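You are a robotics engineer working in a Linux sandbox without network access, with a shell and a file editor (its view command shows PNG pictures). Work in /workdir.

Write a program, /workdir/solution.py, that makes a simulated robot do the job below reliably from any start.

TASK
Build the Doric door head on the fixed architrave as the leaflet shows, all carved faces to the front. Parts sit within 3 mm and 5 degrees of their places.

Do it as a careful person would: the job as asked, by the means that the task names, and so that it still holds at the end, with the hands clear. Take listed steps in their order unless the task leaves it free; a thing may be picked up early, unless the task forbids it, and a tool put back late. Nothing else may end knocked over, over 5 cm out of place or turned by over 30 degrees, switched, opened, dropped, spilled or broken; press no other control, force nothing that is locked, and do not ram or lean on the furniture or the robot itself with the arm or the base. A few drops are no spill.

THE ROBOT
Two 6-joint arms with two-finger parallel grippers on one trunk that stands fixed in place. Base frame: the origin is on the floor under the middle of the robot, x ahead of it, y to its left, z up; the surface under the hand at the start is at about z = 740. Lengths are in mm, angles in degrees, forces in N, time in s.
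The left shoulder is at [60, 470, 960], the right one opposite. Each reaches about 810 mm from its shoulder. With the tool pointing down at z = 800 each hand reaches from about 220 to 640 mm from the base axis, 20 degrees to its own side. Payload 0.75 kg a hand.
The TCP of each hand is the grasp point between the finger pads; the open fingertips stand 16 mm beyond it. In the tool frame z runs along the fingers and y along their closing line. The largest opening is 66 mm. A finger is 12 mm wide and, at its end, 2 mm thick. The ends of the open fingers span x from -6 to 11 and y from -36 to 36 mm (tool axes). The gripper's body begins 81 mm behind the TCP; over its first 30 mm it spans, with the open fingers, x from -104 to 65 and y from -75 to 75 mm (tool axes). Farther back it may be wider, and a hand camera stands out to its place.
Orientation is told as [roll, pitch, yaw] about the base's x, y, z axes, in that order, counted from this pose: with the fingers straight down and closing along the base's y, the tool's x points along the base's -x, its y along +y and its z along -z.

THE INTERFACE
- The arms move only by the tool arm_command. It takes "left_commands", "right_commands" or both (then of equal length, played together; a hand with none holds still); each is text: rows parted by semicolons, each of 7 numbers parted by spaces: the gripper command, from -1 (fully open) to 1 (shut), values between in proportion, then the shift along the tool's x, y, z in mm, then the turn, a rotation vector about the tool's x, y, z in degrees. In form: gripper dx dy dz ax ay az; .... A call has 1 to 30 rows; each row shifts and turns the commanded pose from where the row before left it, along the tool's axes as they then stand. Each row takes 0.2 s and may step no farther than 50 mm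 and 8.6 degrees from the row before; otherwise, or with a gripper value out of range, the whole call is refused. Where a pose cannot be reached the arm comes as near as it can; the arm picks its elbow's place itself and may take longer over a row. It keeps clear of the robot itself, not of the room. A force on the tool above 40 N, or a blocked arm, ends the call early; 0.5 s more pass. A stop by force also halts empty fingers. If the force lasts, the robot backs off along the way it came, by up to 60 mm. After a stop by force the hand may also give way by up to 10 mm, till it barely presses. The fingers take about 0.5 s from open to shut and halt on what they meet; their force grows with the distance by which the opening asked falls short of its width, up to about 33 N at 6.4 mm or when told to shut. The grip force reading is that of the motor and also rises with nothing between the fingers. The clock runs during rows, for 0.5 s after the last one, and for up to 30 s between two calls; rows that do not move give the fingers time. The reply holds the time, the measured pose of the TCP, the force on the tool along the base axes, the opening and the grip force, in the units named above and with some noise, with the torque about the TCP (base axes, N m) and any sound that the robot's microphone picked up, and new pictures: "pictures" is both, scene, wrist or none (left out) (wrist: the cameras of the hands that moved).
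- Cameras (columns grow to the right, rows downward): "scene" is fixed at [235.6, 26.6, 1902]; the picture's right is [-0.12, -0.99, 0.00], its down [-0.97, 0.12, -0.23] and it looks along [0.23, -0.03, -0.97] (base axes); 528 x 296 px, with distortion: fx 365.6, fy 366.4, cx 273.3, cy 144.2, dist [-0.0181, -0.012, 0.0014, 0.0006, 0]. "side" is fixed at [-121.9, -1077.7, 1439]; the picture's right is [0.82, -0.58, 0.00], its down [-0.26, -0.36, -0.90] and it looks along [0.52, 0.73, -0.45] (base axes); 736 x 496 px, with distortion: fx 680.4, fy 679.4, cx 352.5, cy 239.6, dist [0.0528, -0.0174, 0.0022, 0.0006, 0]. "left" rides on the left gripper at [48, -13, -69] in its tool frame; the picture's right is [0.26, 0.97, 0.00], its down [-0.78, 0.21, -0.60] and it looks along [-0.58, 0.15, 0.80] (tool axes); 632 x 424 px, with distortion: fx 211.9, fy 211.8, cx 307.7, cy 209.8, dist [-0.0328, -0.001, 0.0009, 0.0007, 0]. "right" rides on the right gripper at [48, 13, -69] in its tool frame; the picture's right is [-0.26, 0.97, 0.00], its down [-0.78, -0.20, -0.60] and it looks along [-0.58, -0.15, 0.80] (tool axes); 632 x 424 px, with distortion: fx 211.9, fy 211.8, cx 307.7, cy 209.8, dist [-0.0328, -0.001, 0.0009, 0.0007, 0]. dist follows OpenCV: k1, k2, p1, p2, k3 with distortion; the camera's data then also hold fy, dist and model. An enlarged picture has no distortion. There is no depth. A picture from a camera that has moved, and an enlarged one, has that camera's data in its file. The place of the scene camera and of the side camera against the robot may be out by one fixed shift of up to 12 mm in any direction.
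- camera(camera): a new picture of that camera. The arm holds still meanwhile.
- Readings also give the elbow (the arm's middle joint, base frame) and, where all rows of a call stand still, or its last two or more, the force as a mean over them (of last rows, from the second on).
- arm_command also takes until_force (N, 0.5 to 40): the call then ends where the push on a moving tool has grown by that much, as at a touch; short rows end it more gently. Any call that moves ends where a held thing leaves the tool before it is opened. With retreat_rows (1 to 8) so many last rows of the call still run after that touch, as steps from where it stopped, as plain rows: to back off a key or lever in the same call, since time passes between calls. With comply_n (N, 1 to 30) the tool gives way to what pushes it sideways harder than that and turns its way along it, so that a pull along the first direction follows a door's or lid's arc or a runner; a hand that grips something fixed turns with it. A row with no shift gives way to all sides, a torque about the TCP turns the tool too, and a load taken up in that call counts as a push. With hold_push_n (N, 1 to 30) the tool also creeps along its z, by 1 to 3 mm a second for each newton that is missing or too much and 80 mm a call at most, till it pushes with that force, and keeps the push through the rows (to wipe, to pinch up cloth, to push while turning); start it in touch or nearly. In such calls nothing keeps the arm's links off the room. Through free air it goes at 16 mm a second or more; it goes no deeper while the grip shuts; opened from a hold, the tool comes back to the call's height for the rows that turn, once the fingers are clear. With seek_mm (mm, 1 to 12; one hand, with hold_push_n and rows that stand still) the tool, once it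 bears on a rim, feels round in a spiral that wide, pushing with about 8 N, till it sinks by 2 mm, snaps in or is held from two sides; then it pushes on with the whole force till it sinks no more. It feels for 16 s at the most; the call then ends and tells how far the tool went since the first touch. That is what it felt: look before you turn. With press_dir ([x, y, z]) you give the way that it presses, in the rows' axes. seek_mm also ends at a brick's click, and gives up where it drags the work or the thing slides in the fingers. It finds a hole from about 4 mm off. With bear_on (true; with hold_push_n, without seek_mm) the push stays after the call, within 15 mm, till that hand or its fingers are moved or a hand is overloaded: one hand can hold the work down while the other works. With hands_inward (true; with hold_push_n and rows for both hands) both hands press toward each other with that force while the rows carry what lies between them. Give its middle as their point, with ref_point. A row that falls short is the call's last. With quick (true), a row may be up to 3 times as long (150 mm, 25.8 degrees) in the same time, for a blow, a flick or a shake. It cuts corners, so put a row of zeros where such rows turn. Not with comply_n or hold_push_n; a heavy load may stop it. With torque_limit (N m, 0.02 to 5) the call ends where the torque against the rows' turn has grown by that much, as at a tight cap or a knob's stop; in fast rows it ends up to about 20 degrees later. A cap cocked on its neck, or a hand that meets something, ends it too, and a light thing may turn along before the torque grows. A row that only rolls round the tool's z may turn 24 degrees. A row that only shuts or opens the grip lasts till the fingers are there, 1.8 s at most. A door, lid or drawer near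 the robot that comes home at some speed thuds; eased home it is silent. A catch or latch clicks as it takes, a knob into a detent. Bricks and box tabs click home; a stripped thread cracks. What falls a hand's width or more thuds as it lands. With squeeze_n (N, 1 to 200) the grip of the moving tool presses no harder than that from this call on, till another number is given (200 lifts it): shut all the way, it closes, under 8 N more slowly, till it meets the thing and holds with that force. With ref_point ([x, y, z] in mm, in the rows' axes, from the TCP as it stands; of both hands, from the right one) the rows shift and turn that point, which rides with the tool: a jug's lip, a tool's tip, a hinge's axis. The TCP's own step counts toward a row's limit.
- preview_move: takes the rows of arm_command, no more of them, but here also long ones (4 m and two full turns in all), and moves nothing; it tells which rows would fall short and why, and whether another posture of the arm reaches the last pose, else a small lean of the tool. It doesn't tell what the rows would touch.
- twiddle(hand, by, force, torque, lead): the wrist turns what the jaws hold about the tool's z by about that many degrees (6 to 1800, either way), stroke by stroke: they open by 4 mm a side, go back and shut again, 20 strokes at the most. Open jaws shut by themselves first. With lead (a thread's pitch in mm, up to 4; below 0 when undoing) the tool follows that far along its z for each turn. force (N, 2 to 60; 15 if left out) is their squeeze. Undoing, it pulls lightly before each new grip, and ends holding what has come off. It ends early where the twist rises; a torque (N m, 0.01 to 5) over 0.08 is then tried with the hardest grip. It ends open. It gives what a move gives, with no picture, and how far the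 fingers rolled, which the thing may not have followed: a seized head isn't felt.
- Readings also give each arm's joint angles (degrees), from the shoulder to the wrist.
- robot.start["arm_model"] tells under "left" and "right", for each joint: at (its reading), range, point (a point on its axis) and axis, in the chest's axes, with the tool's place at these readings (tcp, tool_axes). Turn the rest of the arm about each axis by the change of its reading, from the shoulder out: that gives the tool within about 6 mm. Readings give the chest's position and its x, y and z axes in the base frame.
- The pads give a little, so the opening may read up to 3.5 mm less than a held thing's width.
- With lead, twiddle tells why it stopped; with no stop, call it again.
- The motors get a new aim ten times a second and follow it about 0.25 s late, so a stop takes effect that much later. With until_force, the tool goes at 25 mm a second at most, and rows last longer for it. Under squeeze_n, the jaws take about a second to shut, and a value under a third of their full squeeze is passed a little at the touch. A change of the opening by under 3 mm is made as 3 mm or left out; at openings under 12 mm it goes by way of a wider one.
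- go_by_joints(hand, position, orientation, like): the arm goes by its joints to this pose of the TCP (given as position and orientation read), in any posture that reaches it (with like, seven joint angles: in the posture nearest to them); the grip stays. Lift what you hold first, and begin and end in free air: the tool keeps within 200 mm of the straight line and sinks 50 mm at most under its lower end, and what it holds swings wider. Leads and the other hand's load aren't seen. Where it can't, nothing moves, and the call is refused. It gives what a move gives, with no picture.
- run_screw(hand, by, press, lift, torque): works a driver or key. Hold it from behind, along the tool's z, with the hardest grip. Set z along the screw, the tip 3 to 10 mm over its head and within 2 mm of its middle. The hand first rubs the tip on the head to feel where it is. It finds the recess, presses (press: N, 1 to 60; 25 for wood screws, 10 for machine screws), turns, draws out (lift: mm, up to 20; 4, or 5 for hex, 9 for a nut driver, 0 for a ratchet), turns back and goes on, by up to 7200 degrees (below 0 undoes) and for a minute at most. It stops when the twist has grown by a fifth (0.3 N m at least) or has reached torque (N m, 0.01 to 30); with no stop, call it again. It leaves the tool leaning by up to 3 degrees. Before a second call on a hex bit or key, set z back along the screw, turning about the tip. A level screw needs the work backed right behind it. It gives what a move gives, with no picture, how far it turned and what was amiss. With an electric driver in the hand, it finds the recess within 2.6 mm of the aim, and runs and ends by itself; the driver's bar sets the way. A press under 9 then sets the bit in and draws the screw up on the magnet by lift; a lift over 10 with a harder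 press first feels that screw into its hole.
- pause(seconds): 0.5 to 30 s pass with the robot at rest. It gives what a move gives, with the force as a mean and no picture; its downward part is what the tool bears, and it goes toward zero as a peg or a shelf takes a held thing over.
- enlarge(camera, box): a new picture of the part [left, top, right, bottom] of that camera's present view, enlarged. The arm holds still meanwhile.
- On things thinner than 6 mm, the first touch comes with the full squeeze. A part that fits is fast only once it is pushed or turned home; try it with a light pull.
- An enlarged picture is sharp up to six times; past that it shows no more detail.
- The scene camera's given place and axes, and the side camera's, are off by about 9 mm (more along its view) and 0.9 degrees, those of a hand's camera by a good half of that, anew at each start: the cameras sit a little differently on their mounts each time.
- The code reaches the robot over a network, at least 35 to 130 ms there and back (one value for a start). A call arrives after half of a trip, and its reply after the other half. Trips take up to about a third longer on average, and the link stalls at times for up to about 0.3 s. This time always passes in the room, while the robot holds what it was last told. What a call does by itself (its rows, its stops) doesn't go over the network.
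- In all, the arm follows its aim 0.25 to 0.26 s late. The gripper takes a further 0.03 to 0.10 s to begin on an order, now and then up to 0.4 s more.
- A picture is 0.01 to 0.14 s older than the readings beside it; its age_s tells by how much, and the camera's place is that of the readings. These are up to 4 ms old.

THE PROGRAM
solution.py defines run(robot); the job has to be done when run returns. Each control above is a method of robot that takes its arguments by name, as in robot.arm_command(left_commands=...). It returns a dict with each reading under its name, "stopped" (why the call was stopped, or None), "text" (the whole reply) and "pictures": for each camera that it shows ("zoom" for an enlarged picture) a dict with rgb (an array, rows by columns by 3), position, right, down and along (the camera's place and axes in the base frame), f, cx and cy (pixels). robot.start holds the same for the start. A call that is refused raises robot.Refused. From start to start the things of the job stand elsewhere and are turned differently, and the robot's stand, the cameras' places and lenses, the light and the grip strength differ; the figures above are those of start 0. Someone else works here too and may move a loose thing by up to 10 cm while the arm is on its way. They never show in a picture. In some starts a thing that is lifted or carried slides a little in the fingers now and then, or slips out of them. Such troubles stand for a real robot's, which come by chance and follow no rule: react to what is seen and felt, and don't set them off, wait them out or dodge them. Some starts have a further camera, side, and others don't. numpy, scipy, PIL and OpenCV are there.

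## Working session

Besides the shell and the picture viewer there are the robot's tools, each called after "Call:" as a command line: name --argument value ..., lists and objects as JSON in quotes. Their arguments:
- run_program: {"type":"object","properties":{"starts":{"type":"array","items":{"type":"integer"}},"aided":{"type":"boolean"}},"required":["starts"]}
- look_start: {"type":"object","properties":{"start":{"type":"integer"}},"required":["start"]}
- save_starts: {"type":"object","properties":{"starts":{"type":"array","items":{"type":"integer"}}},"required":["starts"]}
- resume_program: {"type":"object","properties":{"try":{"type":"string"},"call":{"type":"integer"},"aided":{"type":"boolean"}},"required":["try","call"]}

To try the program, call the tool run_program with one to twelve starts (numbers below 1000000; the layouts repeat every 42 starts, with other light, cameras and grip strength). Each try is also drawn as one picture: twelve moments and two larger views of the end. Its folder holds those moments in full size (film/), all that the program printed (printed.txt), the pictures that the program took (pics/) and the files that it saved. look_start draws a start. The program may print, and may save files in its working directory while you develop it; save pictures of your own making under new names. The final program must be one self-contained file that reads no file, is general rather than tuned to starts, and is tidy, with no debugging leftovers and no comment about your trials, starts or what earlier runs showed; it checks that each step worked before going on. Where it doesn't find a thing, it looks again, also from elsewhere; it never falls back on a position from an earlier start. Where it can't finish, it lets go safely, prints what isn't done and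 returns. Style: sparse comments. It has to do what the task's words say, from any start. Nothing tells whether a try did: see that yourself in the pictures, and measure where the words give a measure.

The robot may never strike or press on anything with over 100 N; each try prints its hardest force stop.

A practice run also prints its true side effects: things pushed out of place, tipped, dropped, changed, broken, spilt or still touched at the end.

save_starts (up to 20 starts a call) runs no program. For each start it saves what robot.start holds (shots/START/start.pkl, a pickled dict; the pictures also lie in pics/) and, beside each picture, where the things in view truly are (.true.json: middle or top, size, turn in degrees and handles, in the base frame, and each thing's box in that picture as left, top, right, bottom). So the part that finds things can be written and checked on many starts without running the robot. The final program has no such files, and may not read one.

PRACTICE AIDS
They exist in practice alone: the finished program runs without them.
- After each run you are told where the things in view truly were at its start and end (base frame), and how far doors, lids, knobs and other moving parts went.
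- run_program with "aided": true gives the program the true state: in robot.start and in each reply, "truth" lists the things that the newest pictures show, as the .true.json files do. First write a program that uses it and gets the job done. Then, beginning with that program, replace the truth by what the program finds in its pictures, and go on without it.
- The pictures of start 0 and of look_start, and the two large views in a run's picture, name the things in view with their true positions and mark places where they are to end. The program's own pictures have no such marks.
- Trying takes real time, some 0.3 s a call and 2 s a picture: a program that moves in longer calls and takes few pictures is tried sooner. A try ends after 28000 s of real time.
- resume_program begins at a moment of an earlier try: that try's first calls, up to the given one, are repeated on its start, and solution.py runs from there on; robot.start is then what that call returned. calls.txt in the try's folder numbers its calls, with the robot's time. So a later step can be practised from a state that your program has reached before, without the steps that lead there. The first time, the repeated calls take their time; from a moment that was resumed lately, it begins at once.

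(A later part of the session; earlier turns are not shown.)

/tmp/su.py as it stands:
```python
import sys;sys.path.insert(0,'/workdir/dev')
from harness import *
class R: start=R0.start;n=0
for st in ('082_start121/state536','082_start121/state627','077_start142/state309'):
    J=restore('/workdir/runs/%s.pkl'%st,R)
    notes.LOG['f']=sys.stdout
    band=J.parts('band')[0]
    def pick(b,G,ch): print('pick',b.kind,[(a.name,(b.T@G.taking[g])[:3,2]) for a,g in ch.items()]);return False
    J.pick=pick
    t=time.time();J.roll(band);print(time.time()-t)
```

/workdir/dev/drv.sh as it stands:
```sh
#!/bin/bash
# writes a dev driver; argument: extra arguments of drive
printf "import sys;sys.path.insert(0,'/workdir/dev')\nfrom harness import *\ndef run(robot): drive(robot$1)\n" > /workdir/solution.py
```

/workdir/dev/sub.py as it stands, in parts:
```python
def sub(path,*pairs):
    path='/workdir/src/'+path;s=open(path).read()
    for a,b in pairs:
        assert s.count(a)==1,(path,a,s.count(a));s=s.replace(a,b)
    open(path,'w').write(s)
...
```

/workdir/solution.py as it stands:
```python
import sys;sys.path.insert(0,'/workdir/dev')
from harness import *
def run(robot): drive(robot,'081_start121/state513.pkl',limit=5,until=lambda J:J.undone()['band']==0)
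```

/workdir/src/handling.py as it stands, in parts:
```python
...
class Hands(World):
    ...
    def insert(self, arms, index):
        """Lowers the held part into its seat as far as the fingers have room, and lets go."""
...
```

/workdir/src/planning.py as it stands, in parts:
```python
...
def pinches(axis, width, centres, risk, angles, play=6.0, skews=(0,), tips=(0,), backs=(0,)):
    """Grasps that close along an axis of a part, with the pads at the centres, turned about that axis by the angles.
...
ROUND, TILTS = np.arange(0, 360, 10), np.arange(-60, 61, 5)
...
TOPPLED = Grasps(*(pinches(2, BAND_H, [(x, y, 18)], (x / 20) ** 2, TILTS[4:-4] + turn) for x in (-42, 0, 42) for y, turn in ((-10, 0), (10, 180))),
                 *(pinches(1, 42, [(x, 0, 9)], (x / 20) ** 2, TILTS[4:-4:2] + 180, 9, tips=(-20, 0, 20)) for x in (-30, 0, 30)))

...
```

```bash
cd /workdir; cat src/job.py
```

```text
from handling import *
from scipy.optimize import linear_sum_assignment


# ---------------------------------------------------------------- the job

class Job(Hands):
    REGRASP, PATIENCE = 7.0, 36
    TROUBLES = Setback, ValueError, LookupError, cv2.error

    def costs_at(self, body, T, obstacles, lift=40, grasps=None, taking=False):
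        return np.array([(grasps or GRASPS[body.kind]).costs(arm, body.moved(T), obstacles, lift, taking=taking) for arm in self.both])

    def start_costs(self, body):
        return self.costs_at(body, body.T, self.obstacles(self.both, body), taking=True)

    def seat_costs(self, body, index):
        seat, obstacles = self.seat_pose(body.kind, index), self.obstacles(self.both, body)
        costs = [self.costs_at(body, raised(seat, stop), obstacles, ENTRY[body.kind] + 12 - stop) + stop / (25 if stop > 6 else 3)
                 for stop in STOPS.get(body.kind, (0,))]
        return np.min(costs, 0) + GRASPS[body.kind].blindness(body.shape)

    def stands(self, body, rests, obstacles):
        """Poses in which a part could be put down on a free spot of the table."""
        grid, spots = lattice(range(275, 451, 25), range(-325, 326, 25), [TABLE_Z]), []
        room = obstacles.clearance(grid[:, None], 85) - np.abs(grid[:, 1]) / 20
        last_seen = [T[:3, 3] for kind, T in self.lost.items() if len(self.parts(kind)) < COUNTS[kind]]
        for i in np.argsort(-room):
            if room[i] > 25 and all(norm(grid[i] - spot) > 110 for spot in spots + last_seen):
                spots.append(grid[i])
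        for R, spot, yaw in product(rests, spots, range(0, 360, 30)):
            T = laid(body.shape, rz(yaw) @ R, spot)
            if obstacles.clearance(apply(T, body.shape.P[::40])) > 22:
                yield T

    def stages(self, body, obstacles):
        """Free places for a board in front of the work and in line with it."""
        for x, y in product(range(255, 440, 15), range(-90, 91, 45)):
            T = laid(body.shape, self.frame.T[:3, :3], vec(x, self.frame.T[1, 3] + y, TABLE_Z))
            if obstacles.clearance(apply(T, body.shape.P[::20])) > 10:
                yield T

    def detour(self, body, start, finish):
        """The cheapest first grasp and stand from which the part can be seated after one or two regrasps."""
        obstacles = self.obstacles(self.both, body)
        poses, costs = [], []
        for rests in (RESTS[:1], RESTS[1:]):
            more = list(self.stands(body, rests, obstacles))
            poses, costs = poses + more, costs + [self.costs_at(body, T, obstacles) for T in more]
            table, onward = np.array(costs), finish
            for _ in range(2):
                by_stand = table + (table + onward).min((1, 2), keepdims=True) + self.REGRASP
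                onward = by_stand.min(0)
                if np.isfinite((start + onward).min()):
                    side, g = np.unravel_index((start + onward).argmin(), start.shape)
                    return (start + onward).min(), side, g, poses[by_stand[:, side, g].argmin()]
        return np.inf, None, None, None

    def advance(self, kind):
        """Seats one more part of a kind, or brings it nearer to that."""
        loose = [b for b in self.loose(kind) if b.perched] or self.loose(kind)
        for body in loose:
            index = self.entered(body)
            if index is not None and self.reseated[kind, index] % 3 and self.press(body, index):
                return self.check_seat(body, index)
        seats = self.free_seats(kind)
        starts, ends = [self.start_costs(b) for b in loose], [self.seat_costs(loose[0], i) for i in seats]
        direct = np.array([[(start + end).min() for end in ends] for start in starts])
        staged = np.add.outer(*([min(c.min(), 50) for c in costs] for costs in (starts, ends))) + self.REGRASP + 5
        best = np.minimum(direct, staged)
        i, j = min(zip(*linear_sum_assignment(best)), key=lambda p: best[p] - ends[p[1]].min())
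        body, stand = loose[i], None
        side, g = np.unravel_index((starts[i] + ends[j]).argmin(), ends[j].shape)
        if direct[i, j] > staged[i, j] - 3:
            cost, *choice = self.detour(body, starts[i], ends[j])
            if cost < direct[i, j]:
                side, g, stand = choice
            elif np.isinf(direct[i, j]):
                if self.clear_round([body], 80) or self.shove(body):
                    return
                raise Setback('no grasp is found for a %s' % kind)
        note('PLAN', kind, seats[j], direct[i, j], staged[i, j], starts[i][side, g], ends[j][side, g], stand is not None)  #D
        self.move(body, GRASPS[kind], {self.both[side]: g}, stand, seats[j])

    def move_off(self, body, wanted, gap=0):
        """Puts a small part down elsewhere, `gap` mm clear of the wanted places; False if it can't be."""
        obstacles, start = self.obstacles(self.both, body).plus(wanted), self.start_costs(body)
        if np.isinf(start.min()):
            return False
        plans = [(start + self.costs_at(body, T, obstacles) + sum(apart(T, body.T)) / 50 + 2 * (T[0, 3] < 330), T)
                 for T in self.stands(body, [body.lie], obstacles) if Obstacles(wanted).clearance(T[None, :3, 3], 200) > gap + 30]
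        costs, stand = min(plans, key=lambda p: p[0].min(), default=(start + np.inf, None))
        if np.isinf(costs.min()):
            return False
        side, g = np.unravel_index(costs.argmin(), costs.shape)
        self.move(body, GRASPS[body.kind], {self.both[side]: g}, stand)
        return True

    def clear_round(self, wanted, gap):
        """Moves off the nearest of the small parts that lie within `gap` mm of the wanted places; False if there is none."""
        room = Obstacles(wanted)
        gaps = {b: room.clearance(apply(b.T, b.shape.corners), 200) for b in self.loose(*SMALL) if b not in wanted}
        return any(gaps[b] < gap and self.move_off(b, wanted, gap) for b in sorted(gaps, key=gaps.get))

    def shove(self, body):
        """Pushes a part that can't be grasped to a freer place; False if it can't be."""
        obstacles, P, plans = self.obstacles(self.both, body), apply(body.T, body.shape.P[::9]), []
        for heading in range(0, 360, 20):
            way, poses = rz(heading)[:, 1], shoves(body, heading)
            costs = self.costs_at(body, body.T, obstacles, 40, poses)
            for by in range(20, 180, 20):
                T, room = at(*way * by) @ body.T, obstacles.clearance(P + way * by, 60)
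                costs = np.maximum(costs, self.costs_at(body, T, obstacles, 40, poses))
                if np.isinf(costs.min()) or room < min(obstacles.clearance(P) - 2, 3):
                    break
                if by % 40 == 0:
                    then = min(self.costs_at(body, T, obstacles, taking=True).min(), 15) - room / 15
                    side, g = np.unravel_index(costs.argmin(), costs.shape)
                    cost = costs.min() + then + by / 50 + abs(T[0, 3] - 400) / 50
                    plans.append((cost, self.both[side], body.T @ poses.T[g], way * (by + 10)))
        if not plans:
            return False
        cost, arm, start, shift = min(plans, key=lambda p: p[0])
        note('SHOVE', body.kind, body.middle, cost, arm.name, start[:3, 3], start[:3, 2], shift)  #D
        arm.opening = 0
        self.travel(arm, lifted(arm, start, self.overlap(body, start) + 25))
        self.look(arm, skip=body)
        self.glide({arm: start}, 8)
        if self.settle({arm: start}, (3, 3, 2), 2) < 3:
            self.glide({arm: at(*shift) @ start}, 6, learn=0)
        self.take_stock()
        return True

    def make_room(self):
        """Moves a part off that would be hard to take beside the grown work; False if there is none."""
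        standing = [b for b in self.bodies if b not in self.loose(*COUNTS)]
        for kinds in (('triglyph', 'panel'), ('band', 'dentil')):
            built = [Body(k, self.seat_pose(k, i, True)) for k in kinds for i in range(COUNTS[k])]
            for body in self.loose(kinds[1]):
                now, later = (self.costs_at(body, body.T, Obstacles(standing + more), taking=True).min() for more in ([], built))
                if later > max(4, now + 1.5):
                    hindered = self.start_costs(body).min() > min(later - 1, now + 3)
                    if hindered and self.clear_round([body], 80) or self.move_off(body, built):
                        return True
        return False

    def drag(self, body, cost):
        """Draws a board along the table by its end to where it costs less to take; False if it can't be."""
        ends, obstacles = BOARDS[body.kind], self.obstacles(self.both, body)
        start, plans = self.costs_at(body, body.T, obstacles, 40, ends), []
        for way in (-1, 1):
            for by in range(20, 260, 20):
                T = body.T @ at(way * by)
                if obstacles.clearance(apply(T, body.shape.P[::5])) < min(obstacles.clearance(apply(body.T, body.shape.P[::5])) - 2, 6):
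                    break
                then = self.costs_at(body, T, obstacles).min()
                if then < cost - 2 and by > 50:
                    plans.append((start + self.costs_at(body, T, obstacles, 40, ends) + 2 * then + by / 100, way * by))
        costs, by = min(plans, key=lambda p: p[0].min(), default=(start + np.inf, 0))
        if np.isinf(costs.min()):
            return False
        side, g = np.unravel_index(costs.argmin(), costs.shape)
        arm, R = self.both[side], body.T[:3, :3]
        note('DRAG', body.kind, by)  #D
        if self.pick(body, ends, {arm: g}):
            self.glide({arm: at(*(R[:, 0] * by + 2 * UP)) @ arm.tool()}, 8, learn=0)
            self.leave([arm], R)
        return True

    def roll(self, band):
        """Sets a toppled band down on an edge, past its balance, so that it falls a quarter turn nearer to upright."""
        obstacles = self.obstacles(self.both, band)

        def costs_at(T, taking=False):
            return np.array([TOPPLED.costs(arm, band.moved(T), obstacles, 40, taking=taking, beneath=True) for arm in self.both])

        start, plans = costs_at(band.T, True), []
        leans = (rx(-123), rx(123)) if band.lie[2, 2] < -0.5 else [rot(0.4 * rotvec(band.lie))]
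        for lean, spot, yaw in product(leans, lattice(range(260, 501, 40), range(-280, 281, 40), [TABLE_Z]), range(0, 360, 30)):
            room = obstacles.clearance(apply(laid(band.shape, rz(yaw), spot), band.shape.P[::20]))
            if room > 20:
                T = laid(band.shape, rz(yaw) @ lean, spot)
                plans.append((start + costs_at(T) + 60 / room + sum(apart(T, band.T)) / 100, T))
        costs, T = min(plans, key=lambda p: p[0].min(), default=(start + np.inf, None))
        note('STAND UP', start.min(), len(plans), costs.min(), T if T is None else T[:3, 3], T if T is None else T[:3, 0])  #D
        if np.isinf(costs.min()):
            if self.clear_round([band], 120):
                return
            raise Setback('the band cannot be stood up')
        side, g = np.unravel_index(costs.argmin(), costs.shape)
        arm = self.both[side]
        if self.pick(band, TOPPLED, {arm: g}):
            self.lift_clear([arm])
            self.check_holds([arm])
            self.carry([arm], raised(T, 22))
            for height, step in ((6, 12), (-2, 3)):
                self.glide({arm: raised(T, height) @ inv(arm.hold)}, step)
            arm.held, arm.bias = None, np.zeros(6)
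            self.remove(band)
            self.grip({arm: arm.release})
            self.glide({arm: arm.tool() @ at(z=-50)}, 6)
            self.take_stock()

    def advance_board(self, kind):
        """Seats a board with both hands, or lays it down with one where both can take it."""
        body, ends = self.parts(kind)[0], BOARDS[kind]
        if kind == 'band' and body.lie[2, 2] < 0.5:
            return self.roll(body)
        obstacles, seat = self.obstacles(self.both, body), self.seat_pose(kind)
        finish = self.costs_at(body, seat, obstacles, ENTRY[kind] + 16, ends)
        costs = finish + self.costs_at(body, body.T, obstacles, 40, ends)
        note('PLAN', kind, costs.min(1), finish.min(1))  #D
        if (costs.min(1) < finish.min(1) + 8).all():
            return self.move(body, ends, dict(zip(self.both, costs.argmin(1))), seat=0)
        start, plans = self.costs_at(body, body.T, obstacles), []
        lane = [body, body.moved(body.T @ at(-220 * np.sign(body.T[0, 0])))]
        if start.min() > 5 and (self.drag(body, start.min()) or self.clear_round(lane, 12)):
            return
        for T in self.stages(body, obstacles):
            one = start + self.costs_at(body, T, obstacles)
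            two = (finish + self.costs_at(body, T, obstacles, 40, ends)).min(1).sum()
            tight = 30 / obstacles.clearance(apply(T, body.shape.P[::20])) + abs(T[1, 3] - seat[1, 3]) / 100
            plans.append((one.min() + two + tight, *np.unravel_index(one.argmin(), one.shape), T))
        cost, side, g, stand = min(plans, key=lambda p: p[0], default=(np.inf, 0, 0, 0))
        if np.isfinite(cost):
            self.move(body, GRASPS[kind], {self.both[side]: g}, stand)
        elif not self.clear_round([body, body.moved(at(270 - seat[0, 3], 0, TABLE_Z - seat[2, 3]) @ seat)], 25):
            raise Setback('no grasp is found for the %s' % kind)

    def move(self, body, grasps, chosen, stand=None, seat=None):
        arms = list(chosen)
        try:
            if not self.pick(body, grasps, chosen):
                return
            self.lift_clear(arms)
            self.check_holds(arms)
            if stand is not None:
                return self.put_down(arms, stand)
            self.carry(arms, raised(self.seat_pose(body.kind, seat), ENTRY[body.kind] + 13))
            self.insert(arms, seat)
        except Setback:
            for g in chosen.values():
                grasps.distrust(g)
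            raise

    def set_aside(self, arms):
        """Puts what the hands hold down on a free spot, unless it has gone into a seat."""
        body = arms[0].held
        if self.entered(body) is not None:
            body.doubtful = True
            return self.let_go(arms)
        for arm in arms:
            arm.bias = np.zeros(6)
        obstacles, P = self.obstacles(arms), apply(body.T, body.shape.P[::9])
        if min(obstacles.clearance(P), P[:, 2].min() - TABLE_Z) < 25:
            self.lift_clear(arms)
        for arm in arms:
            self.check_hold(arm)
        ways = [(RESTS[:4], (0,))] if body.kind in BOARDS else [([body.lie], (0,)), (RESTS[:1], SWINGS), (RESTS, SWINGS)]
        for rests, swings in ways:
            stands, grasps = list(self.stands(body, rests, obstacles)), [held_as(arm, swings) for arm in arms]
            if body.kind in BOARDS:
                stands += list(self.stages(body, obstacles))
            for drop in DROPS:
                costs = [sum(g.costs(arm, body.moved(raised(T, drop)), obstacles, 30, 0).min() for arm, g in zip(arms, grasps))
                         + apart(T, body.T)[1] / 30 + apart(T, body.T)[0] / 200 for T in stands]
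                if np.isfinite(costs).any():
                    return self.put_down(arms, stands[np.argmin(costs)])
        if not trails(arms):
            raise Setback('there is no place for the %s' % body.kind)
        self.put_down_anyhow(arms)

    def clear_hands(self):
        for arm in self.both:
            if arm.held and arm.gap < 12:
                body, arm.held = arm.held, None
                if not any(other.held for other in self.both):
                    self.remove(body)
                self.withdraw(arm)
        holders = [arm for arm in self.both if arm.held]
        if holders:
            self.set_aside(holders)
        for arm in self.both:
            if not arm.parked:
                self.withdraw(arm)
        for arm in self.both:
            if not arm.parked:
                self.park(arm)

    def take_stock(self):
        self.clear_hands()
        self.survey()

    def audit(self, kind):
        """Looks over the seated parts of a kind from the front before they are covered."""
        for arm in self.both:
            parts = [b for b in self.parts(kind) if arm.side * (b.middle[1] - self.frame.T[1, 3] - 5) > 0]
            middles = np.array([b.middle for b in parts])
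            self.watch(arm, middles.mean(0))
            self.look(arm, np.vstack([middles + (0, s * 50, s * 50) for s in (-1, 1)]))
            for b in [b for b in parts if self.miss(b, b.seat) > self.tolerance(kind, b.seat)]:
                self.confirm(b, b.seat, [arm])
        self.audited.add(kind)

    def look_over(self, spot, rank=0, focus=None, skip=None):
        """Looks down at a spot with the nearer hand or else the other; False if neither has a view."""
        for arm in sorted(self.both, key=lambda arm: -arm.side * spot[1]):
            views = self.views(arm, spot, 50)
            if views:
                arm.opening = arm.OPEN
                self.travel(arm, views[7 * rank % len(views)])
                self.look(arm, focus, skip)
                return True
        return False

    def check_seat(self, body, index):
        nearer = self.both[int(body.middle[1] < self.frame.T[1, 3])]
        self.confirm(body, index, self.both if body.kind in BOARDS else [nearer])

    def adopt(self, body):
        """Takes note of a stray part, which may have fallen into a seat."""
        self.add(body)
        index = self.entered(body)
        if index is not None:
            self.check_seat(body, index)

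    def examine(self, body):
        """Takes a close look at a part that has come to lie somewhere new, for it may lean or lie on something."""
        body.doubtful, flat = False, body.T
        index = self.entered(body) if body.seat is None else body.seat
        if index is not None:
            return self.check_seat(body, index)
        line = np.linspace(body.middle, self.eye, 100)[:25]
        near = Obstacles([b for b in self.bodies if b is not body]).clearance(line[:, None]) < 20
        ends = line[[0, np.flatnonzero(near).max(initial=0)]]
        focus = np.vstack([end + lattice(*[(-1, 1)] * 3) * body.shape.hi[0] for end in ends])
        for rank in range(3):
            body.T = flat
            if not self.look_over(ends.mean(0), rank, focus, body):
                return
            fit = self.inspect(body, LYING)
            if fit.score > 0.4 and fit.support > 10:
                return
            if body.kind in BOARDS:
                turns = [rot(a * np.cross(UP, flat[:3, 0])) @ flat[:3, :3] @ rx(b) for a, b in product(range(-24, 25, 2), range(-40, 41, 10))]
                turns += [flat[:3, :3] @ rz(a) @ rx(b) for a, b in product((0, 180), range(0, 360, 10)) if body.kind == 'band']
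                leans = [laid(body.shape, R, np.r_[body.middle[:2], TABLE_Z]) for R in turns]
                return self.inspect(body, spread(4, 3), self.likeliest(body, leans, spread(6, 5)))
            self.bodies.remove(body)
            found = self.locate(body.kind)
            if found:
                return self.adopt(found)
            self.bodies.append(body)
            if fit.score > 0.3 and fit.support > 10:
                return
        self.bodies.remove(body)

    def search(self, kind):
        """Looks for a missing part with the hands' cameras: along the work first, then over the table."""
        top = max(apply(b.T, b.shape.corners)[:, 2].max() for b in self.bodies if b is self.frame or b.seat is not None)
        spots = [apply(self.frame.T, vec(x, y, z)) for y, z in ((0, top - TABLE_Z), (-50, 20)) for x in (-120, 120)]
        spots += [vec(x, y, TABLE_Z) for x, y in ((280, -150), (280, 150), *product((420, 680), (-380, 380)))]
        self.searches += 1
        for spot in spots if kind not in BOARDS else ():
            body = self.look_over(spot, self.searches - 1) and self.locate(kind)
            if body:
                self.searches = 0
                return self.adopt(body)
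        raise Setback('a %s is missing' % kind)

    def undone(self):
        return {kind: n - sum(b.seat is not None for b in self.parts(kind)) for kind, n in COUNTS.items()}

    def step(self):
        """Does the next thing that is to be done."""
        kind = next(k for k, n in self.undone().items() if n)
        for body in self.bodies:
            if body.doubtful:
                return self.examine(body)
        for body in self.parts('panel'):
            if body.seat is not None and {body.seat, body.seat + 1} & set(self.free_seats('triglyph')):
                body.seat = None
        covered = dict(band='panel', corona='dentil').get(kind)
        if covered and covered not in self.audited:
            return self.audit(covered)
        if not self.all_in_place():
            raise Setback('a part has been moved')
        for other, count in COUNTS.items():
            needed = other == kind and not self.loose(kind)
            if len(self.parts(other)) < count and (needed or not self.searches):
                return self.search(other)
        for body in self.loose(*SMALL):
            if body.perched and body.kind != kind and (self.move_off(body, []) or self.shove(body)):
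                return
        if kind in BOARDS:
            self.advance_board(kind)
        elif kind == 'dentil' or not self.make_room():
            self.advance(kind)

    def prepare(self):
        for arm in self.both:
            self.park(arm)
        if not self.frame:
            self.first_survey()
        for arm in self.both:
            if not arm.calibrated:
                self.calibrate(arm)

    def work(self):
        """Goes on until all is seated, or until many steps in a row have seated nothing."""
        fewest, idle, trouble = sum(COUNTS.values()), 0, False
        while fewest and idle < self.PATIENCE:
            try:
                if not all(arm.calibrated for arm in self.both):
                    self.prepare()
                elif trouble:
                    self.take_stock()
                trouble = False
                keep('state', self)  #D
                self.step()
            except (*self.TROUBLES, self.robot.Refused) as setback:
                keep('setback', setback)  #D
                print('Setback:', setback)
                trouble = True
            left = sum(self.undone().values())
            fewest, idle = min(left, fewest), idle + 1 if left >= fewest else 0

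    def finish(self):
        """Takes the hands clear and tells what is left to do."""
        for attempt in range(4):
            try:
                holders = [arm for arm in self.both if arm.held]
                if holders and attempt:
                    self.put_down_anyhow(holders)
                self.clear_hands()
                break
            except (*self.TROUBLES, self.robot.Refused) as setback:
                print('Setback:', setback)
        left = ', '.join('%d x %s' % (n, kind) for kind, n in self.undone().items() if n)
        print('Not seated: ' + left if left else 'The door head is built.')


def run(robot):
    job = Job(robot)
    job.work()
    job.finish()
```

```bash
cd /workdir; sed -n 1,58p src/planning.py; cat src/handling.py
```

```text
from overhead import *


# ---------------------------------------------------------------- room for the hand

def finger_points():
    points = []
    for z in (16, 12, 8, 3, -3, -10, -18, -27, -36, -45, -58):
        s = min((16 - z) / 60, 1)
        xs = np.linspace(-4 - 24 * s, 10 + 18 * s, 3 + int(4 * s))
        points += [(x, 0, z) for x in xs] + [(x, 2 + 24 * s, z) for x in xs[::2]]
    return np.array(points)


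FINGER, LENS = finger_points(), vec(48, 0, -69)
PALM = np.vstack([lattice(np.linspace(-36, 30, 6), np.linspace(-78, 78, 12), [-69]), lattice([-36, 30], np.linspace(-78, 78, 9), [-102]),
                  lattice([35, 48, 62], [-27, -13, 0, 13, 27], [-68, -80, -93]),
                  lattice(np.linspace(-119, -59, 5), [-24, -8, 8, 24], [-87, -137]), lattice([-119], [-24, 0, 24], [-112]),
                  *(np.c_[circle(0, 0, 42, 10), np.full(10, z)] for z in (-125, -160, -200, -240))])


def hand_points(opening):
    one = FINGER + (0, opening / 2, 0)
    return np.vstack([one, one * (1, -1, 1), PALM])


class Obstacles:
    """Upright boxes over the footprints of things; all that lies under a top counts as solid."""

    def __init__(self, bodies, fixtures=()):
        rows = []
        for corners in [apply(b.T, piece) for b in bodies for piece in b.shape.pieces] + list(fixtures):
            (x, y), (a, b), turn = cv2.minAreaRect(corners[:, :2].astype('f4'))
            rows.append((x, y, a / 2, b / 2, np.cos(turn * RAD), np.sin(turn * RAD), corners[:, 2].max()))
        self.boxes = np.array(rows, 'f4').reshape(-1, 7)

    def plus(self, bodies):
        more = Obstacles(bodies)
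        more.boxes = np.vstack([self.boxes, more.boxes])
        return more

    def landings(self, shape, turns, start, ray):
        """For each turn, the pose in which a part that comes along a ray first bears on something."""
        P = (shape.P[::len(shape.P) // 50] - shape.middle) @ turns.transpose(0, 2, 1)
        way = np.zeros(len(turns))
        for _ in range(16):
            X = P + (start + way[:, None] * ray)[:, None]
            way += np.maximum(np.minimum(self.clearance(X) + 2, (TABLE_Z - X[..., 2].min(1)) / ray[2]), 0)
        return [pose(R, start + t * ray - R @ shape.middle) for R, t in zip(turns, way)]

    def clearance(self, P, most=30.0):
        """The least distance of each set of points (..., n, 3) from the boxes."""
        flat = P.reshape(-1, 3).astype('f4')
        best = np.full(len(flat), most, 'f4')
        lo, hi = flat.min(0) - most, flat.max(0) + most
        for x, y, a, b, c, s, top in self.boxes:
            wx, wy = abs(c) * a + abs(s) * b, abs(s) * a + abs(c) * b
            if top > lo[2] and x + wx > lo[0] and x - wx < hi[0] and y + wy > lo[1] and y - wy < hi[1]:
from world import *


# ---------------------------------------------------------------- moving, picking and placing

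def own_spots(arms):
    """The point of a part's underside that each hand steers and checks."""
    return {arm: vec(-160 * arm.side * (len(arms) > 1), 0, 0) for arm in arms}


def trails(arms):
    """Whether a board hangs from one hand by its end."""
    return len(arms) == 1 and norm(arms[0].held.middle - arms[0].tool()[:3, 3]) > 110


class Hands(World):
    def load_points(self, arm):
        points = hand_points(max(arm.gap, arm.opening))
        if not arm.held:
            return points
        return np.vstack([points, apply(arm.hold, arm.held.shape.P[::len(arm.held.shape.P) // 250])])

    def travel(self, arm, goal, team=()):
        for other in self.both:
            if other is not arm and other not in team and not other.parked:
                self.park(other)
        self.take_aim(arm)
        obstacles, points, end = self.obstacles([arm, *team]), self.load_points(arm), arm.joints(goal)
        plain, wide = [arm.q, end], [arm.q, np.r_[-40 * arm.side, 5, 90, 0, 70, (arm.q[5] + end[5]) / 2], end]
        for margin, stations in ((1, plain), (0.7, plain), (0.7, wide), (0.35, plain), (0.35, wide)):
            legs = [route(arm, a, b, obstacles, points, margin) for a, b in zip(stations, stations[1:])]
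            if all(legs):
                arm.parked = False
                return self.follow({arm: sum(legs, [])}, 2)
        raise Setback('there is no way for the %s hand' % arm.name)

    def park(self, arm):
        self.travel(arm, arm.tool(vec(-90 * arm.side, -20, 135, 0, 65, 0)), team=self.both)
        arm.parked = True

    def rise(self, arms, by):
        n = int(by / min(10, *(stride(arm, arm.q[2]) for arm in arms))) + 1
        self.follow({arm: [arm.joints(lifted(arm, arm.tool(), by * (i + 1) / n)) for i in range(n)] for arm in arms}, 2)

    def withdraw(self, arm):
        arm.bias = np.zeros(6)
        self.grip({arm: max(arm.opening, arm.gap + 8)})
        self.rise([arm], 60)

    def calibrate(self, arm):
        """Looks at the architrave from the postures that are still the least certain."""
        marks = apply(self.frame.T, self.frame.shape.P[::100])
        lens = Picture(self.robot.start['pictures'][arm.name])
        views = []
        for (x, y), (lean, tilt), roll in product(((440, 230), (520, 150), (400, 80), (470, 330)),
                                                  ((0, 5), (0, 40), (-45, 35), (45, 35)), range(0, 360, 40)):
            heading = np.arctan2(y * arm.side - arm.chain.shoulder[1], x - arm.chain.shoulder[0]) / RAD
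            T = pose(rz(heading + lean) @ ry(-tilt) @ rz(roll - lean) @ DOWN, (x, y * arm.side, 915))
            q, Q = arm.joints(T), apply(inv(T @ arm.lens), marks)
            in_view = (lens.inside(lens.project(Q), 40) & (Q[:, 2] > 50)).mean()
            if arm.chain.allows(q, -12) and apply(T, PALM)[:, 2].min() > 880 and in_view > 0.45:
                views.append(q)
        good = 0
        for _ in range(12):
            doubts = [np.linalg.slogdet(arm.expect(q)[1])[1] for q in views]
            q = views.pop(int(np.argmax(doubts) if good else np.argmin([norm(v[3:] - (0, 70, 0)) for v in views])))
            self.travel(arm, arm.tool(q))
            good += self.look(arm)
            if good == 6:
                arm.calibrated = True
                note('calib', arm.x[:18])  #D
                return
        raise Setback('the %s hand cannot find its bearings' % arm.name)

    def views(self, arm, spot, slant):
        """Tool poses from which the hand's camera sees a spot over the fingers, those first that dip by about the slant."""
        obstacles, views = self.obstacles([arm]), []
        for heading, dip, distance in product(range(-100, 101, 20), (5, 15, 25, 35, 50, 70), (170, 230)):
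            R = rz(heading) @ ry(dip - 78) @ DOWN
            T = pose(R, spot - distance * (rz(heading) @ ry(dip))[:, 0] - R @ arm.lens[:3, 3])
            P = apply(T, hand_points(arm.OPEN))
            if arm.chain.allows(arm.joints(T), -8) and min(obstacles.clearance(P), P[:, 2].min() - TABLE_Z) > 25:
                hidden = cast(self.bodies, apply(T, arm.lens[:3, 3]), (rz(heading) @ ry(dip)).T[:1])[0][0] < distance - 45
                views.append((abs(heading) / 2 + abs(dip - slant) + distance / 6 + 200 * hidden, T))
        return [T for _, T in sorted(views, key=lambda v: v[0])]

    def watch(self, arm, spot, rank=0):
        views = self.views(arm, spot, 0)
        if not views:
            raise Setback('the %s hand has no view' % arm.name)
        self.travel(arm, views[7 * rank % len(views)])

    def lose(self, body, why):
        self.remove(body)
        raise Setback(why % body.kind)

    def overlap(self, body, tool):
        """How far the fingers reach below the top of a body."""
        near = apply(body.T, body.shape.P[::7])
        near = near[norm(near - tool[:3, 3]) < 70]
        return near[:, 2].max(initial=TABLE_Z) - apply(tool, FINGER)[:, 2].min()

    def pick(self, body, grasps, chosen):
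        """Takes a part by a grasp for each hand; False if a close look shows it turned otherwise than planned for."""
        arms, goals, planned = list(chosen), {}, body.T
        note('PICK', body.kind, body.middle, [(a.name[0], g, grasps.width[g], apply(grasps.T[g], PAD), (body.T @ grasps.taking[g])[:3, 2]) for a, g in chosen.items()])  #D
        flat = np.abs(body.T[2, :3]).max() > 0.999 and not body.perched
        for arm, g in chosen.items():
            goal = body.T @ grasps.taking[g]
            arm.opening = grasps.opening[g]
            self.travel(arm, lifted(arm, goal, max(self.overlap(body, goal) + 20, 40)), team=list(goals))
            self.look(arm, skip=body)
            if self.inspect(body, spread((4, 4, 0.5), (0.4, 0.4, 4)) if flat else spread(4, 6)).score < 0.27:
                self.lose(body, 'the %s is not where it was')
            if apart(planned, body.T)[1] > 12:
                return False
            goals[arm] = body.T @ grasps.taking[g]
        play = min(grasps.opening[g] - grasps.width[g] for g in chosen.values()) / 2
        slack = (2, min(0.35 * play, 1.5), 1.8)
        if play < 5.5:
            above = {arm: raised(T, self.overlap(body, T) + 5) for arm, T in goals.items()}
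            self.glide(above)
            self.settle(above, (3, slack[1], 3), 1.0)
        self.glide(goals, 8)
        if self.settle(goals, slack, 1.2, tries=3) > 3:
            raise Setback('the hand does not get to the %s' % body.kind)
        tools = {arm: arm.tool() for arm in arms}
        self.grip({arm: 0 for arm in arms})
        note('  gaps', [a.gap for a in arms])  #D
        if any(not -5 < arm.gap - grasps.width[g] < 4 for arm, g in chosen.items()):
            self.grip({arm: grasps.opening[g] for arm, g in chosen.items()})
            raise Setback('the %s was missed' % body.kind)
        for arm, g in chosen.items():
            miss = inv(tools[arm]) @ goals[arm]
            arm.held, arm.release = body, grasps.opening[g]
            arm.hold = arm.taken = pose(ry(rotvec(miss[:3, :3])[1]), miss[:3, 3] * (1, 0, 1)) @ inv(grasps.T[g])
        body.seat = None
        return True

    def lift_clear(self, arms):
        body, obstacles = arms[0].held, self.obstacles(arms)
        P = apply(body.T, body.shape.P[::9])
        by = next((h for h in range(30, 90, 10) if obstacles.clearance(P + (h - 8) * UP) > 4), 90)
        self.rise(arms, by + 15 * (body.kind in BOARDS))

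    def check_hold(self, arm, focus=None):
        """Looks, and measures anew how the part sits in the fingers; False if that stays in doubt."""
        self.look(arm, focus)
        body, R, pad = arm.held, np.kron(np.eye(2), arm.tool()[:3, :3]), apply(arm.tool(), PAD)
        # the few edges of a dentil are easily mistaken for one another, so it is sought near to how it was taken
        tiny = body.kind == 'dentil'
        held = body.T = arm.tool() @ (arm.taken if tiny else arm.hold)
        lever = np.eye(6)
        lever[:3, 3:] = np.cross(np.eye(3), body.middle - pad).T * RAD
        cov = lever @ R @ spread((2.5, 0.6, 2.5), (1.5, 4, 1.5)) @ R.T @ lever.T
        fit = self.inspect(body, cov / 6 if tiny else cov)
        if fit.score < (0.29 if tiny else 0.42):
            near, body.T = body.T, held
            down = unit(-arm.tool()[2, :3] * (1, 0, 1))
            slides = [nudge(held, R @ np.r_[ry(90) @ down * across + down * along, 0, turn, 0], pad) for along, across, turn in
                      product(range(-5, min(int(body.shape.hi[2] / 2), 30) + 1, 5), range(-10, 11, 5), range(-36, 37, 9))]
            slid = self.inspect(body, cov, self.likeliest(body, slides, 3 * cov))
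            if slid.score > max(fit.score, 0.3) and slid.support > 1.4 * max(fit.support, 5):
                arm.taken = inv(arm.tool()) @ body.T
            else:
                body.T = near
                if fit.score < 0.23:
                    return False
        arm.hold = inv(arm.tool()) @ body.T
        mm, deg = apart(held, body.T)
        return not tiny or (mm < 6 and deg < 10)

    def check_holds(self, arms, focus=None):
        for arm in arms:
            if not self.check_hold(arm, focus and focus[arm]):
                raise Setback('the %s does not sit well in the hand' % arm.held.kind)
        along = (inv(arms[0].tool() @ arms[0].hold) @ arms[-1].tool() @ arms[-1].hold)[0, 3] / 2
        for arm, shift in zip(arms, (along, -along)):
            arm.hold = arm.hold @ at(shift)

    def draw_in(self, arm):
        """Brings a small part low over the table to the near side of the work."""
        far = arm.held.middle[0] - self.frame.middle[0] + 70
        if far > 30 and arm.held.kind not in BOARDS and arm.held.middle[2] < TABLE_Z + 100:
            for aside in (0, 50, 100):
                end = arm.joints(at(-far, aside * arm.side) @ arm.tool())
                path = arm.chain.allows(end) and route(arm, arm.q, end, self.obstacles([arm]), self.load_points(arm), 1, BOWS[:3])
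                if path:
                    return self.follow({arm: path})

    def carry(self, arms, T):
        if len(arms) == 1:
            self.draw_in(arms[0])
            return self.travel(arms[0], lifted(arms[0], T @ inv(arms[0].hold), 4))
        paths = shared_route(arms, raised(T, 4), self.obstacles(arms))
        if not paths:
            raise Setback('there is no way for the %s' % arms[0].held.kind)
        self.follow(paths, 2)

    def let_go(self, arms):
        body = arms[0].held
        for arm in arms:
            arm.held, arm.bias, arm.heading = None, np.zeros(6), np.zeros(6)
        self.send({arm: [arm.q + arm.sag(arm.q)] for arm in arms}, 0)
        self.grip({arm: arm.release for arm in arms})
        self.rise(arms, max(max(self.overlap(body, arm.tool()) for arm in arms), 0) + 14)

    def put_down(self, arms, T):
        """Sets a part down; one that hangs too askew for that comes down on an edge and is tipped upright over it."""
        body, first = arms[0].held, arms[0]

        def least_swing():
            swings = SWINGS if body.kind in SMALL else (0,)
            grasps, obstacles = held_as(first, swings), self.obstacles(arms)
            costs = [grasps.costs(first, body.moved(raised(T, drop)), obstacles, 0, 0) + 2 * drop for drop in DROPS]
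            return swings[np.min(costs, 0).argmin()]

        def tipped(deg):
            turn, P = deg * (T @ inv(first.hold))[:3, 1], apply(T, body.shape.corners)
            return nudge(T, np.r_[0, 0, 0, turn], P[(P @ rot(turn)[2]).argmin()])

        def tool(arm, height, deg=0):
            goal = tipped(swing - deg) @ inv(arm.hold) @ swung(deg)
            return raised(goal, height + max(TABLE_Z + 2 - apply(goal, hand_points(arm.gap))[:, 2].min(), 0))

        note('PUT', body.kind, T[:3, 3], rotvec(T[:3, :3]))  #D
        self.carry(arms, raised(tipped(least_swing()), 22))
        for arm in arms:
            self.check_hold(arm)
        swing = least_swing()
        for height, step in ((6, 12), (-3, 3)):
            self.glide({arm: tool(arm, height) for arm in arms}, step)
        if swing:
            note('  swing', swing)  #D
            path = [first.joints(tool(first, -5, deg)) for deg in np.linspace(0, swing, 10)]
            first.hold = swung(-swing) @ first.hold
            self.follow({first: path}, learn=0)
        self.leave(arms, T[:3, :3])

    def put_down_anyhow(self, arms):
        """Lowers what the hands hold as it hangs, at the spot near by where it gets lowest; a trailing board turns about its low end."""
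        body, obstacles, way = arms[0].held, self.obstacles(arms), -UP
        P = np.vstack([apply(arm.tool(), self.load_points(arm)) for arm in arms])
        if trails(arms):
            tool = arms[0].tool()
            slope = unit(tool[:3, 3] - body.middle)
            way = way + unit(slope * (1, 1, 0)) * np.tan(np.arcsin(slope[2]) / 2)
            P = np.vstack([apply(tool, hand_points(arms[0].gap)), P[norm(P - apply(tool, PAD)) < 40]])

        def depth(shift):
            return next(h for h in range(0, 999, 3) if obstacles.clearance(P + shift + h * way) < 8 or P[:, 2].min() - h < TABLE_Z + 2)

        shift = max(lattice(range(-240, 1, 40), range(-120, 121, 60), [0]), key=lambda s: depth(s) - norm(s) / 20)
        note('ANYHOW', body.kind, body.middle, way, shift, depth(shift))  #D
        for step in (shift, depth(shift) * way):
            self.glide({arm: at(*step) @ arm.tool() for arm in arms}, 6, learn=0)
        self.let_go(arms)
        self.remove(body)

    def leave(self, arms, R):
        body = arms[0].held
        T = laid(body.shape, R, np.r_[body.middle[:2], TABLE_Z])
        self.let_go(arms)
        body.T = T
        self.look(arms[0], skip=body)
        if self.inspect(body, spread((4, 4, 0.5), (0.4, 0.4, 4))).score < 0.27:
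            self.lose(body, 'the %s did not stay where it was put')

    def insert(self, arms, index):
        """Lowers the held part into its seat as far as the fingers have room, and lets go."""
        body = arms[0].held
        entry = ENTRY[body.kind]
        spots = own_spots(arms)

        def goals(height):
            return {arm: self.seat_pose(body.kind, index) @ at(0, AIM_Y.get(body.kind, 0), height) @ inv(arm.hold) for arm in arms}

        def points():
            return {arm: apply(arm.hold, spots[arm]) for arm in arms}

        def errors():
            return {arm: offset(T, arm.tool(), apply(arm.tool(), points()[arm])) for arm, T in goals(0).items()}

        def measure():
            over = raised(self.seat_pose(body.kind, index), entry - 12)
            feet = {arm: body.shape.P[(body.shape.P[:, 2] < 23) & (np.abs(body.shape.P[:, 0] - spots[arm][0]) < 70)] for arm in arms}
            self.check_holds(arms, {arm: np.vstack([apply(arm.tool() @ arm.hold, P), apply(over, P)]) for arm, P in feet.items()})

        def feel():
            """Presses lightly and steers while the part bears on the rim."""
            for push in (None, 1, 1, 1.5, 1.5, 1.5, 0):
                paths = {}
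                for arm, e in errors().items():
                    note('   feel', arm.name[0], e + (0, 0, entry, 0, 0, 0))  #D
                    if -e[2] > entry - 2.5:
                        e[:3] = *(e[:2] * (1 if push is None else 1.5)), e[2] + entry - 4 if push is None else -push
                        change = arm.correction(e, apply(arm.tool(), points()[arm]), np.diag(1 / vec(0.2, 0.2, 0.6, 0.5, 0.5, 0.5)))
                        paths[arm] = [arm.q + change / 2, arm.q + change]
                if not paths or push == 0:
                    return not paths
                self.follow(paths)

        def rub(radius):
            ring = [at(*(rz(45 * k)[:2, 0] * radius * min(k, 16 - k, 3) / 3), -1) for k in range(1, 17)]
            self.follow({arm: [arm.joints(D @ arm.tool()) for D in ring] for arm in arms}, learn=0)
            note('   rub', [e + (0, 0, entry, 0, 0, 0) for e in errors().values()])  #D
            return all(-e[2] < entry - 2.5 for e in errors().values())

        def is_in():
            if body.kind == 'dentil':
                # too little of it shows in its slot, so the depth that the hand gets to has to tell
                self.glide(goals(entry - 12), 4, learn=0)
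                note('   in', [e + (0, 0, entry, 0, 0, 0) for e in errors().values()])  #D
                return all(-e[2] < entry - 4.5 for e in errors().values())
            measure()
            note('   in', [e + (0, 0, entry, 0, 0, 0) for e in errors().values()])  #D
            reach = 33 * RAD * (body.kind == 'panel')
            return all(norm(e[:2]) < 4 and reach * abs(e[3]) - e[2] < entry - 1 and norm(e[3:]) < 5 for e in errors().values())

        def lowest():
            seat, obstacles = self.seat_pose(body.kind, index), self.obstacles(arms)
            for stop in STOPS.get(body.kind, (0,)):
                low, least = body.moved(raised(seat, stop or 3)), 1.1 if body.kind == 'panel' else -0.5
                if all(np.isfinite(held_as(arm).costs(arm, low, obstacles, entry + 5 - stop, least)[0]) for arm in arms):
                    return stop
            raise Setback('the %s cannot be seated as it is held' % body.kind)

        def lower(stop):
            """False if the part goes astray on the way, or nothing bears it where its seat should."""
            if entry - stop > 30:
                self.glide(goals(entry - 12), 4, learn=0)
                if not is_in():
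                    return False
            for extra in (3, 6, 10, 14):
                self.glide(goals(stop - extra + 3 * (stop > 0)), 5, learn=0)
                note('   down', list(errors().values()))  #D
                if all(-e[2] < stop + (3 if stop else 1.2) for e in errors().values()):
                    break
                if extra > 3:
                    rub(1.5)
            hidden = body.kind in ('panel', 'dentil')
            return (hidden or is_in()) and all(e[2] < 4.5 for e in errors().values())

        measure()
        for attempt in range(5):
            stop = lowest()
            note('INSERT', body.kind, index, stop)  #D
            self.glide(goals(entry + 5), 6)
            free = np.isfinite(self.settle(goals(entry + 5), (1, 1, 3), 1.0, np.eye(3), points(), 2))
            measure()
            free = free and np.isfinite(self.settle(goals(entry + 4), (0.5, 0.5, 2.5), 0.7, np.eye(3), points(), 3))
            if free and (feel() or rub(2 + 0.5 * attempt)) and is_in() and lower(stop):
                break
            for arm in arms:
                arm.bias = np.zeros(6)
            self.rise(arms, max(entry + 7 + e[2] for e in errors().values()) if free else 12)
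            measure()
        else:
            raise Setback('the %s does not go in' % body.kind)
        self.let_go(arms)
        misses = []
        for arm in arms:
            self.look(arm, skip=body)
            misses.append(self.miss(body, index, spots[arm]))
        if max(misses) > 1:
            self.confirm(body, index, arms)
        body.seat = index

    def press(self, body, index):
        """Pushes a part that sticks on the way into its seat home with the shut fingers; False if they have no room."""
        seat, poses = self.seat_pose(body.kind, index), PRESSES[body.kind]
        obstacles, low = self.obstacles(self.both, body), body.moved(seat)
        height = max(body.T[2, 3] - seat[2, 3], 0)
        costs = np.array([poses.costs(arm, low, obstacles, height + 20) for arm in self.both])
        if np.isinf(costs.min()):
            return False
        side, g = np.unravel_index(costs.argmin(), costs.shape)
        arm, end = self.both[side], seat @ poses.T[g]
        note('PRESS', body.kind, index, height, arm.name, costs.min(), end[:3, 2])  #D
        arm.opening = 0
        self.travel(arm, raised(end, height + 20))
        self.look(arm, skip=body)
        self.glide({arm: raised(end, height + 3)}, 6)
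        if self.settle({arm: raised(end, height + 3)}, (1.2, 1.2, 2.5), 2, np.eye(3)) < 3:
            self.glide({arm: raised(end, -14)}, 4, learn=0)
            note('   pressed', offset(end, arm.tool(), apply(arm.tool(), PAD)))  #D
        arm.bias = np.zeros(6)
        self.rise([arm], height + 25)
        return True

    def tolerance(self, kind, index):
        return 1 + 0.12 * min(self.reseated[kind, index], 2)

    def confirm(self, body, index, arms):
        """Looks from the front whether a part sits in its seat; if it doesn't, it counts as loose."""
        body.seat = None
        for rank in range(2):
            misses = []
            for arm, spot in own_spots(arms).items():
                target = apply(self.seat_pose(body.kind, index), spot + body.shape.middle)
                self.watch(arm, target, rank)
                self.look(arm, target + lattice((0,), (-60, 60), (-50, 70)), body)
                misses.append(self.miss(body, index, spot))
            if max(misses) < self.tolerance(body.kind, index):
                body.seat = index
                return
        if np.isinf(min(misses)):
            self.lose(body, 'the %s is not seen in its seat')
        self.reseated[body.kind, index] += 1
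        raise Setback('the %s is not seated' % body.kind)
```

```bash
cd /workdir; python - <<'E'
import sys;sys.path.insert(0,'dev')
from sub import *
sub('planning.py',("pinches(1, 42, [(x, 0, 9)], (x / 20) ** 2, TILTS[4:-4:2] + 180, 9, tips=(-20, 0, 20))","pinches(1, 42, [(x, 0, 7)], (x / 20) ** 2, TILTS[4:-4:2] + 180, 7, tips=(-20, 0, 20))"))
E
sed -n '/band/p' src/shapes.py; time python /tmp/su.py; python /tmp/su2.py | tail -60
```

```text
def band():
SHAPES = {make.__name__: make() for make in (architrave, triglyph, panel, band, dentil, corona, crown, leaflet)}
STAND UP 2.32 72 10.17 [ 356.3 -289.4  777.2] [-0.5 -0.9  0. ]
pick band [('right', array([ 0. ,  0.2, -1. ]))]
2.9127395153045654
STAND UP 2.23 136 9.74 [ 401.1 -120.   777.2] [-0. -1.  0.]
pick band [('right', array([ 0. ,  0.2, -1. ]))]
3.713998556137085
STAND UP 0.94 58 6.62 [420.  146.8 752.3] [1. 0. 0.]
pick band [('left', array([ 0.3, -0. , -0.9]))]
1.17985200881958
123.0 [ 420. -280.] 120 [  0 129] [inf 0.8]
123.0 [ 420. -280.] 270 [ 0 50] [inf 0.8]
123.0 [ 420. -280.] 300 [ 0 40] [inf 0.8]
123.0 [ 420. -240.] 90 [  0 116] [inf 0.8]
123.0 [ 420. -240.] 150 [  0 137] [inf 0.8]
123.0 [ 420. -240.] 270 [ 0 47] [inf 0.8]
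123.0 [ 420. -240.] 330 [ 0 42] [inf 0.8]
123.0 [ 420. -200.] 90 [ 0 85] [inf 1.1]
123.0 [ 420. -200.] 270 [ 0 45] [inf 0.8]
123.0 [ 420. -160.] 90 [ 0 71] [inf 1.3]
123.0 [ 420. -160.] 270 [ 6 45] [5.4 0.8]
123.0 [ 420. -120.] 90 [ 0 65] [inf 1.5]
123.0 [ 420. -120.] 270 [11 40] [1.  0.8]
123.0 [420. -80.] 90 [ 0 28] [inf 2.8]
123.0 [420. -80.] 270 [17 37] [0.8 0.8]
123.0 [420. -40.] 90 [6 8] [4.4 5.6]
123.0 [420. -40.] 270 [18 31] [0.8 0.8]
123.0 [420.   0.] 90 [20 18] [1.9 1.4]
123.0 [420.   0.] 270 [22 26] [0.8 0.8]
123.0 [420.  40.] 90 [20 18] [1.9 2.2]
123.0 [420.  40.] 270 [27 20] [0.8 0.8]
123.0 [420.  80.] 90 [9 3] [2.4 4.7]
123.0 [420.  80.] 270 [33 20] [0.8 0.8]
123.0 [420. 120.] 90 [40  0] [2.3 inf]
123.0 [420. 120.] 270 [39 16] [0.8 0.9]
123.0 [ 460. -280.] 90 [ 0 94] [inf 0.8]
123.0 [ 460. -280.] 120 [ 0 69] [inf  1.]
123.0 [ 460. -280.] 150 [  0 109] [inf 0.8]
123.0 [ 460. -280.] 270 [ 0 40] [inf 0.8]
123.0 [ 460. -280.] 300 [ 0 40] [inf 0.8]
123.0 [ 460. -280.] 330 [ 0 44] [inf 0.8]
123.0 [ 460. -240.] 90 [ 0 77] [inf 0.9]
123.0 [ 460. -240.] 120 [ 0 27] [inf 2.6]
123.0 [ 460. -240.] 270 [ 0 39] [inf 0.8]
123.0 [ 460. -240.] 300 [ 0 39] [inf 0.8]
123.0 [ 460. -200.] 90 [ 0 72] [inf 1.6]
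123.0 [ 460. -200.] 270 [ 0 39] [inf 0.8]
123.0 [ 500. -280.] 150 [ 0 81] [inf 1.2]
123.0 [ 500. -280.] 330 [ 0 39] [inf 0.8]
=====
-123 260 -9.7 [ 30.  78. -69.] 56.0 inf
-123 266 -3.3 [ 30.  78. -69.] 56.0 inf
-123 272 2.2 [ 30.  78. -69.] 56.0 inf
-123 278 3.2 [10. 30. 16.] 56.0 inf
-123 284 3.9 [-4. 30. 16.] 56.0 inf
123 260 -9.7 [ 30. -78. -69.] 56.0 inf
123 266 -3.3 [ 30. -78. -69.] 56.0 inf
123 272 2.2 [ 30. -78. -69.] 56.0 3.4722383285415037
123 278 3.2 [ 10. -30.  16.] 56.0 3.2874596792775197
123 284 3.9 [ -4. -30.  16.] 56.0 3.356281421716796
-126 260 -5.0 [ 30.  78. -69.] 56.0 inf
-126 266 1.9 [ 30.  78. -69.] 56.0 inf
-126 272 3.7 [10. 30. 16.] 56.0 inf
-126 278 4.3 [10. 30. 16.] 56.0 inf
-126 284 5.1 [-4. 30. 16.] 56.0 inf
126 260 -5.0 [ 30. -78. -69.] 56.0 inf
126 266 1.9 [ 30. -78. -69.] 56.0 3.642789399688337
126 272 3.7 [ 10. -30.  16.] 56.0 3.4698345739501804
126 278 4.3 [ 10. -30.  16.] 56.0 3.285548752135974
126 284 5.1 [ -4. -30.  16.] 56.0 3.2589133096028493
real	0m9.315s
user	0m9.122s
sys	0m0.262s
```

```bash
cd /workdir; bash dev/drv.sh ",'081_start121/state513.pkl',limit=5,until=lambda J:J.undone()['band']==0"
```

```text
(no output)
```

Call:
resume_program --try "081_start121" --call 513

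```text
start 121: the program ran to its end; ended at 1186 s after 252 calls; force stops 0; side effects: none; picture: runs/083_start121/film.png
truly, at the start (base frame, mm): grooved triglyph middle [383.0, -263.0, 779.0], turned -80.0 degrees; grooved triglyph middle [463.0, -359.0, 779.0], turned -88.0 degrees; grooved triglyph middle [537.0, -323.0, 779.0], turned -63.0 degrees; grooved triglyph middle [669.0, -376.0, 779.0], turned -63.0 degrees; rosette panel middle [677.0, -250.0, 773.0], turned -83.0 degrees; rosette panel middle [640.0, -471.0, 773.0], turned -107.0 degrees; rosette panel middle [605.0, -361.0, 773.0], turned -89.0 degrees; slotted dentil band middle [661.0, 283.0, 762.0], turned -1.0 degrees; dovetailed dentil middle [318.0, 68.0, 751.0], turned -115.0 degrees; dovetailed dentil middle [491.0, 193.0, 751.0], turned -122.0 degrees; dovetailed dentil middle [428.0, 100.0, 751.0], turned -104.0 degrees; dovetailed dentil middle [505.0, 34.0, 751.0], turned -86.0 degrees; dovetailed dentil middle [437.0, 28.0, 751.0], turned -69.0 degrees; dovetailed dentil middle [490.0, -80.0, 751.0], turned -53.0 degrees; dovetailed dentil middle [467.0, -141.0, 751.0], turned -74.0 degrees; dovetailed dentil middle [494.0, -239.0, 751.0], turned -112.0 degrees
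truly, at the end (base frame, mm): grooved triglyph middle [570.0, -191.0, 837.0], turned -90.0 degrees; grooved triglyph middle [570.0, -77.0, 837.0], turned -90.0 degrees; grooved triglyph middle [570.0, 151.0, 837.0], turned -90.0 degrees; grooved triglyph middle [570.0, 37.0, 837.0], turned -90.0 degrees; rosette panel middle [570.0, 94.0, 831.0], turned -90.0 degrees; rosette panel middle [571.0, -134.0, 831.0], turned -90.0 degrees; rosette panel middle [571.0, -20.0, 831.0], turned -90.0 degrees; slotted dentil band middle [569.0, -20.0, 886.0], turned -90.0 degrees; dovetailed dentil middle [361.0, 40.0, 751.0], turned -120.0 degrees; dovetailed dentil middle [408.0, 217.0, 751.0], turned 120.0 degrees; dovetailed dentil middle [417.0, 103.0, 751.0], turned -94.0 degrees; dovetailed dentil middle [505.0, 32.0, 751.0], turned -44.0 degrees; dovetailed dentil middle [411.0, -8.0, 751.0], turned -30.0 degrees; dovetailed dentil middle [360.0, -59.0, 751.0], turned -30.0 degrees; dovetailed dentil middle [357.0, -129.0, 751.0], turned 38.0 degrees; dovetailed dentil middle [292.0, -251.0, 751.0], turned -31.0 degrees
Setback: a move was stopped: stopped in row 7 (left hand): the held thing left the tool; the commanded pose is now the measured one
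```

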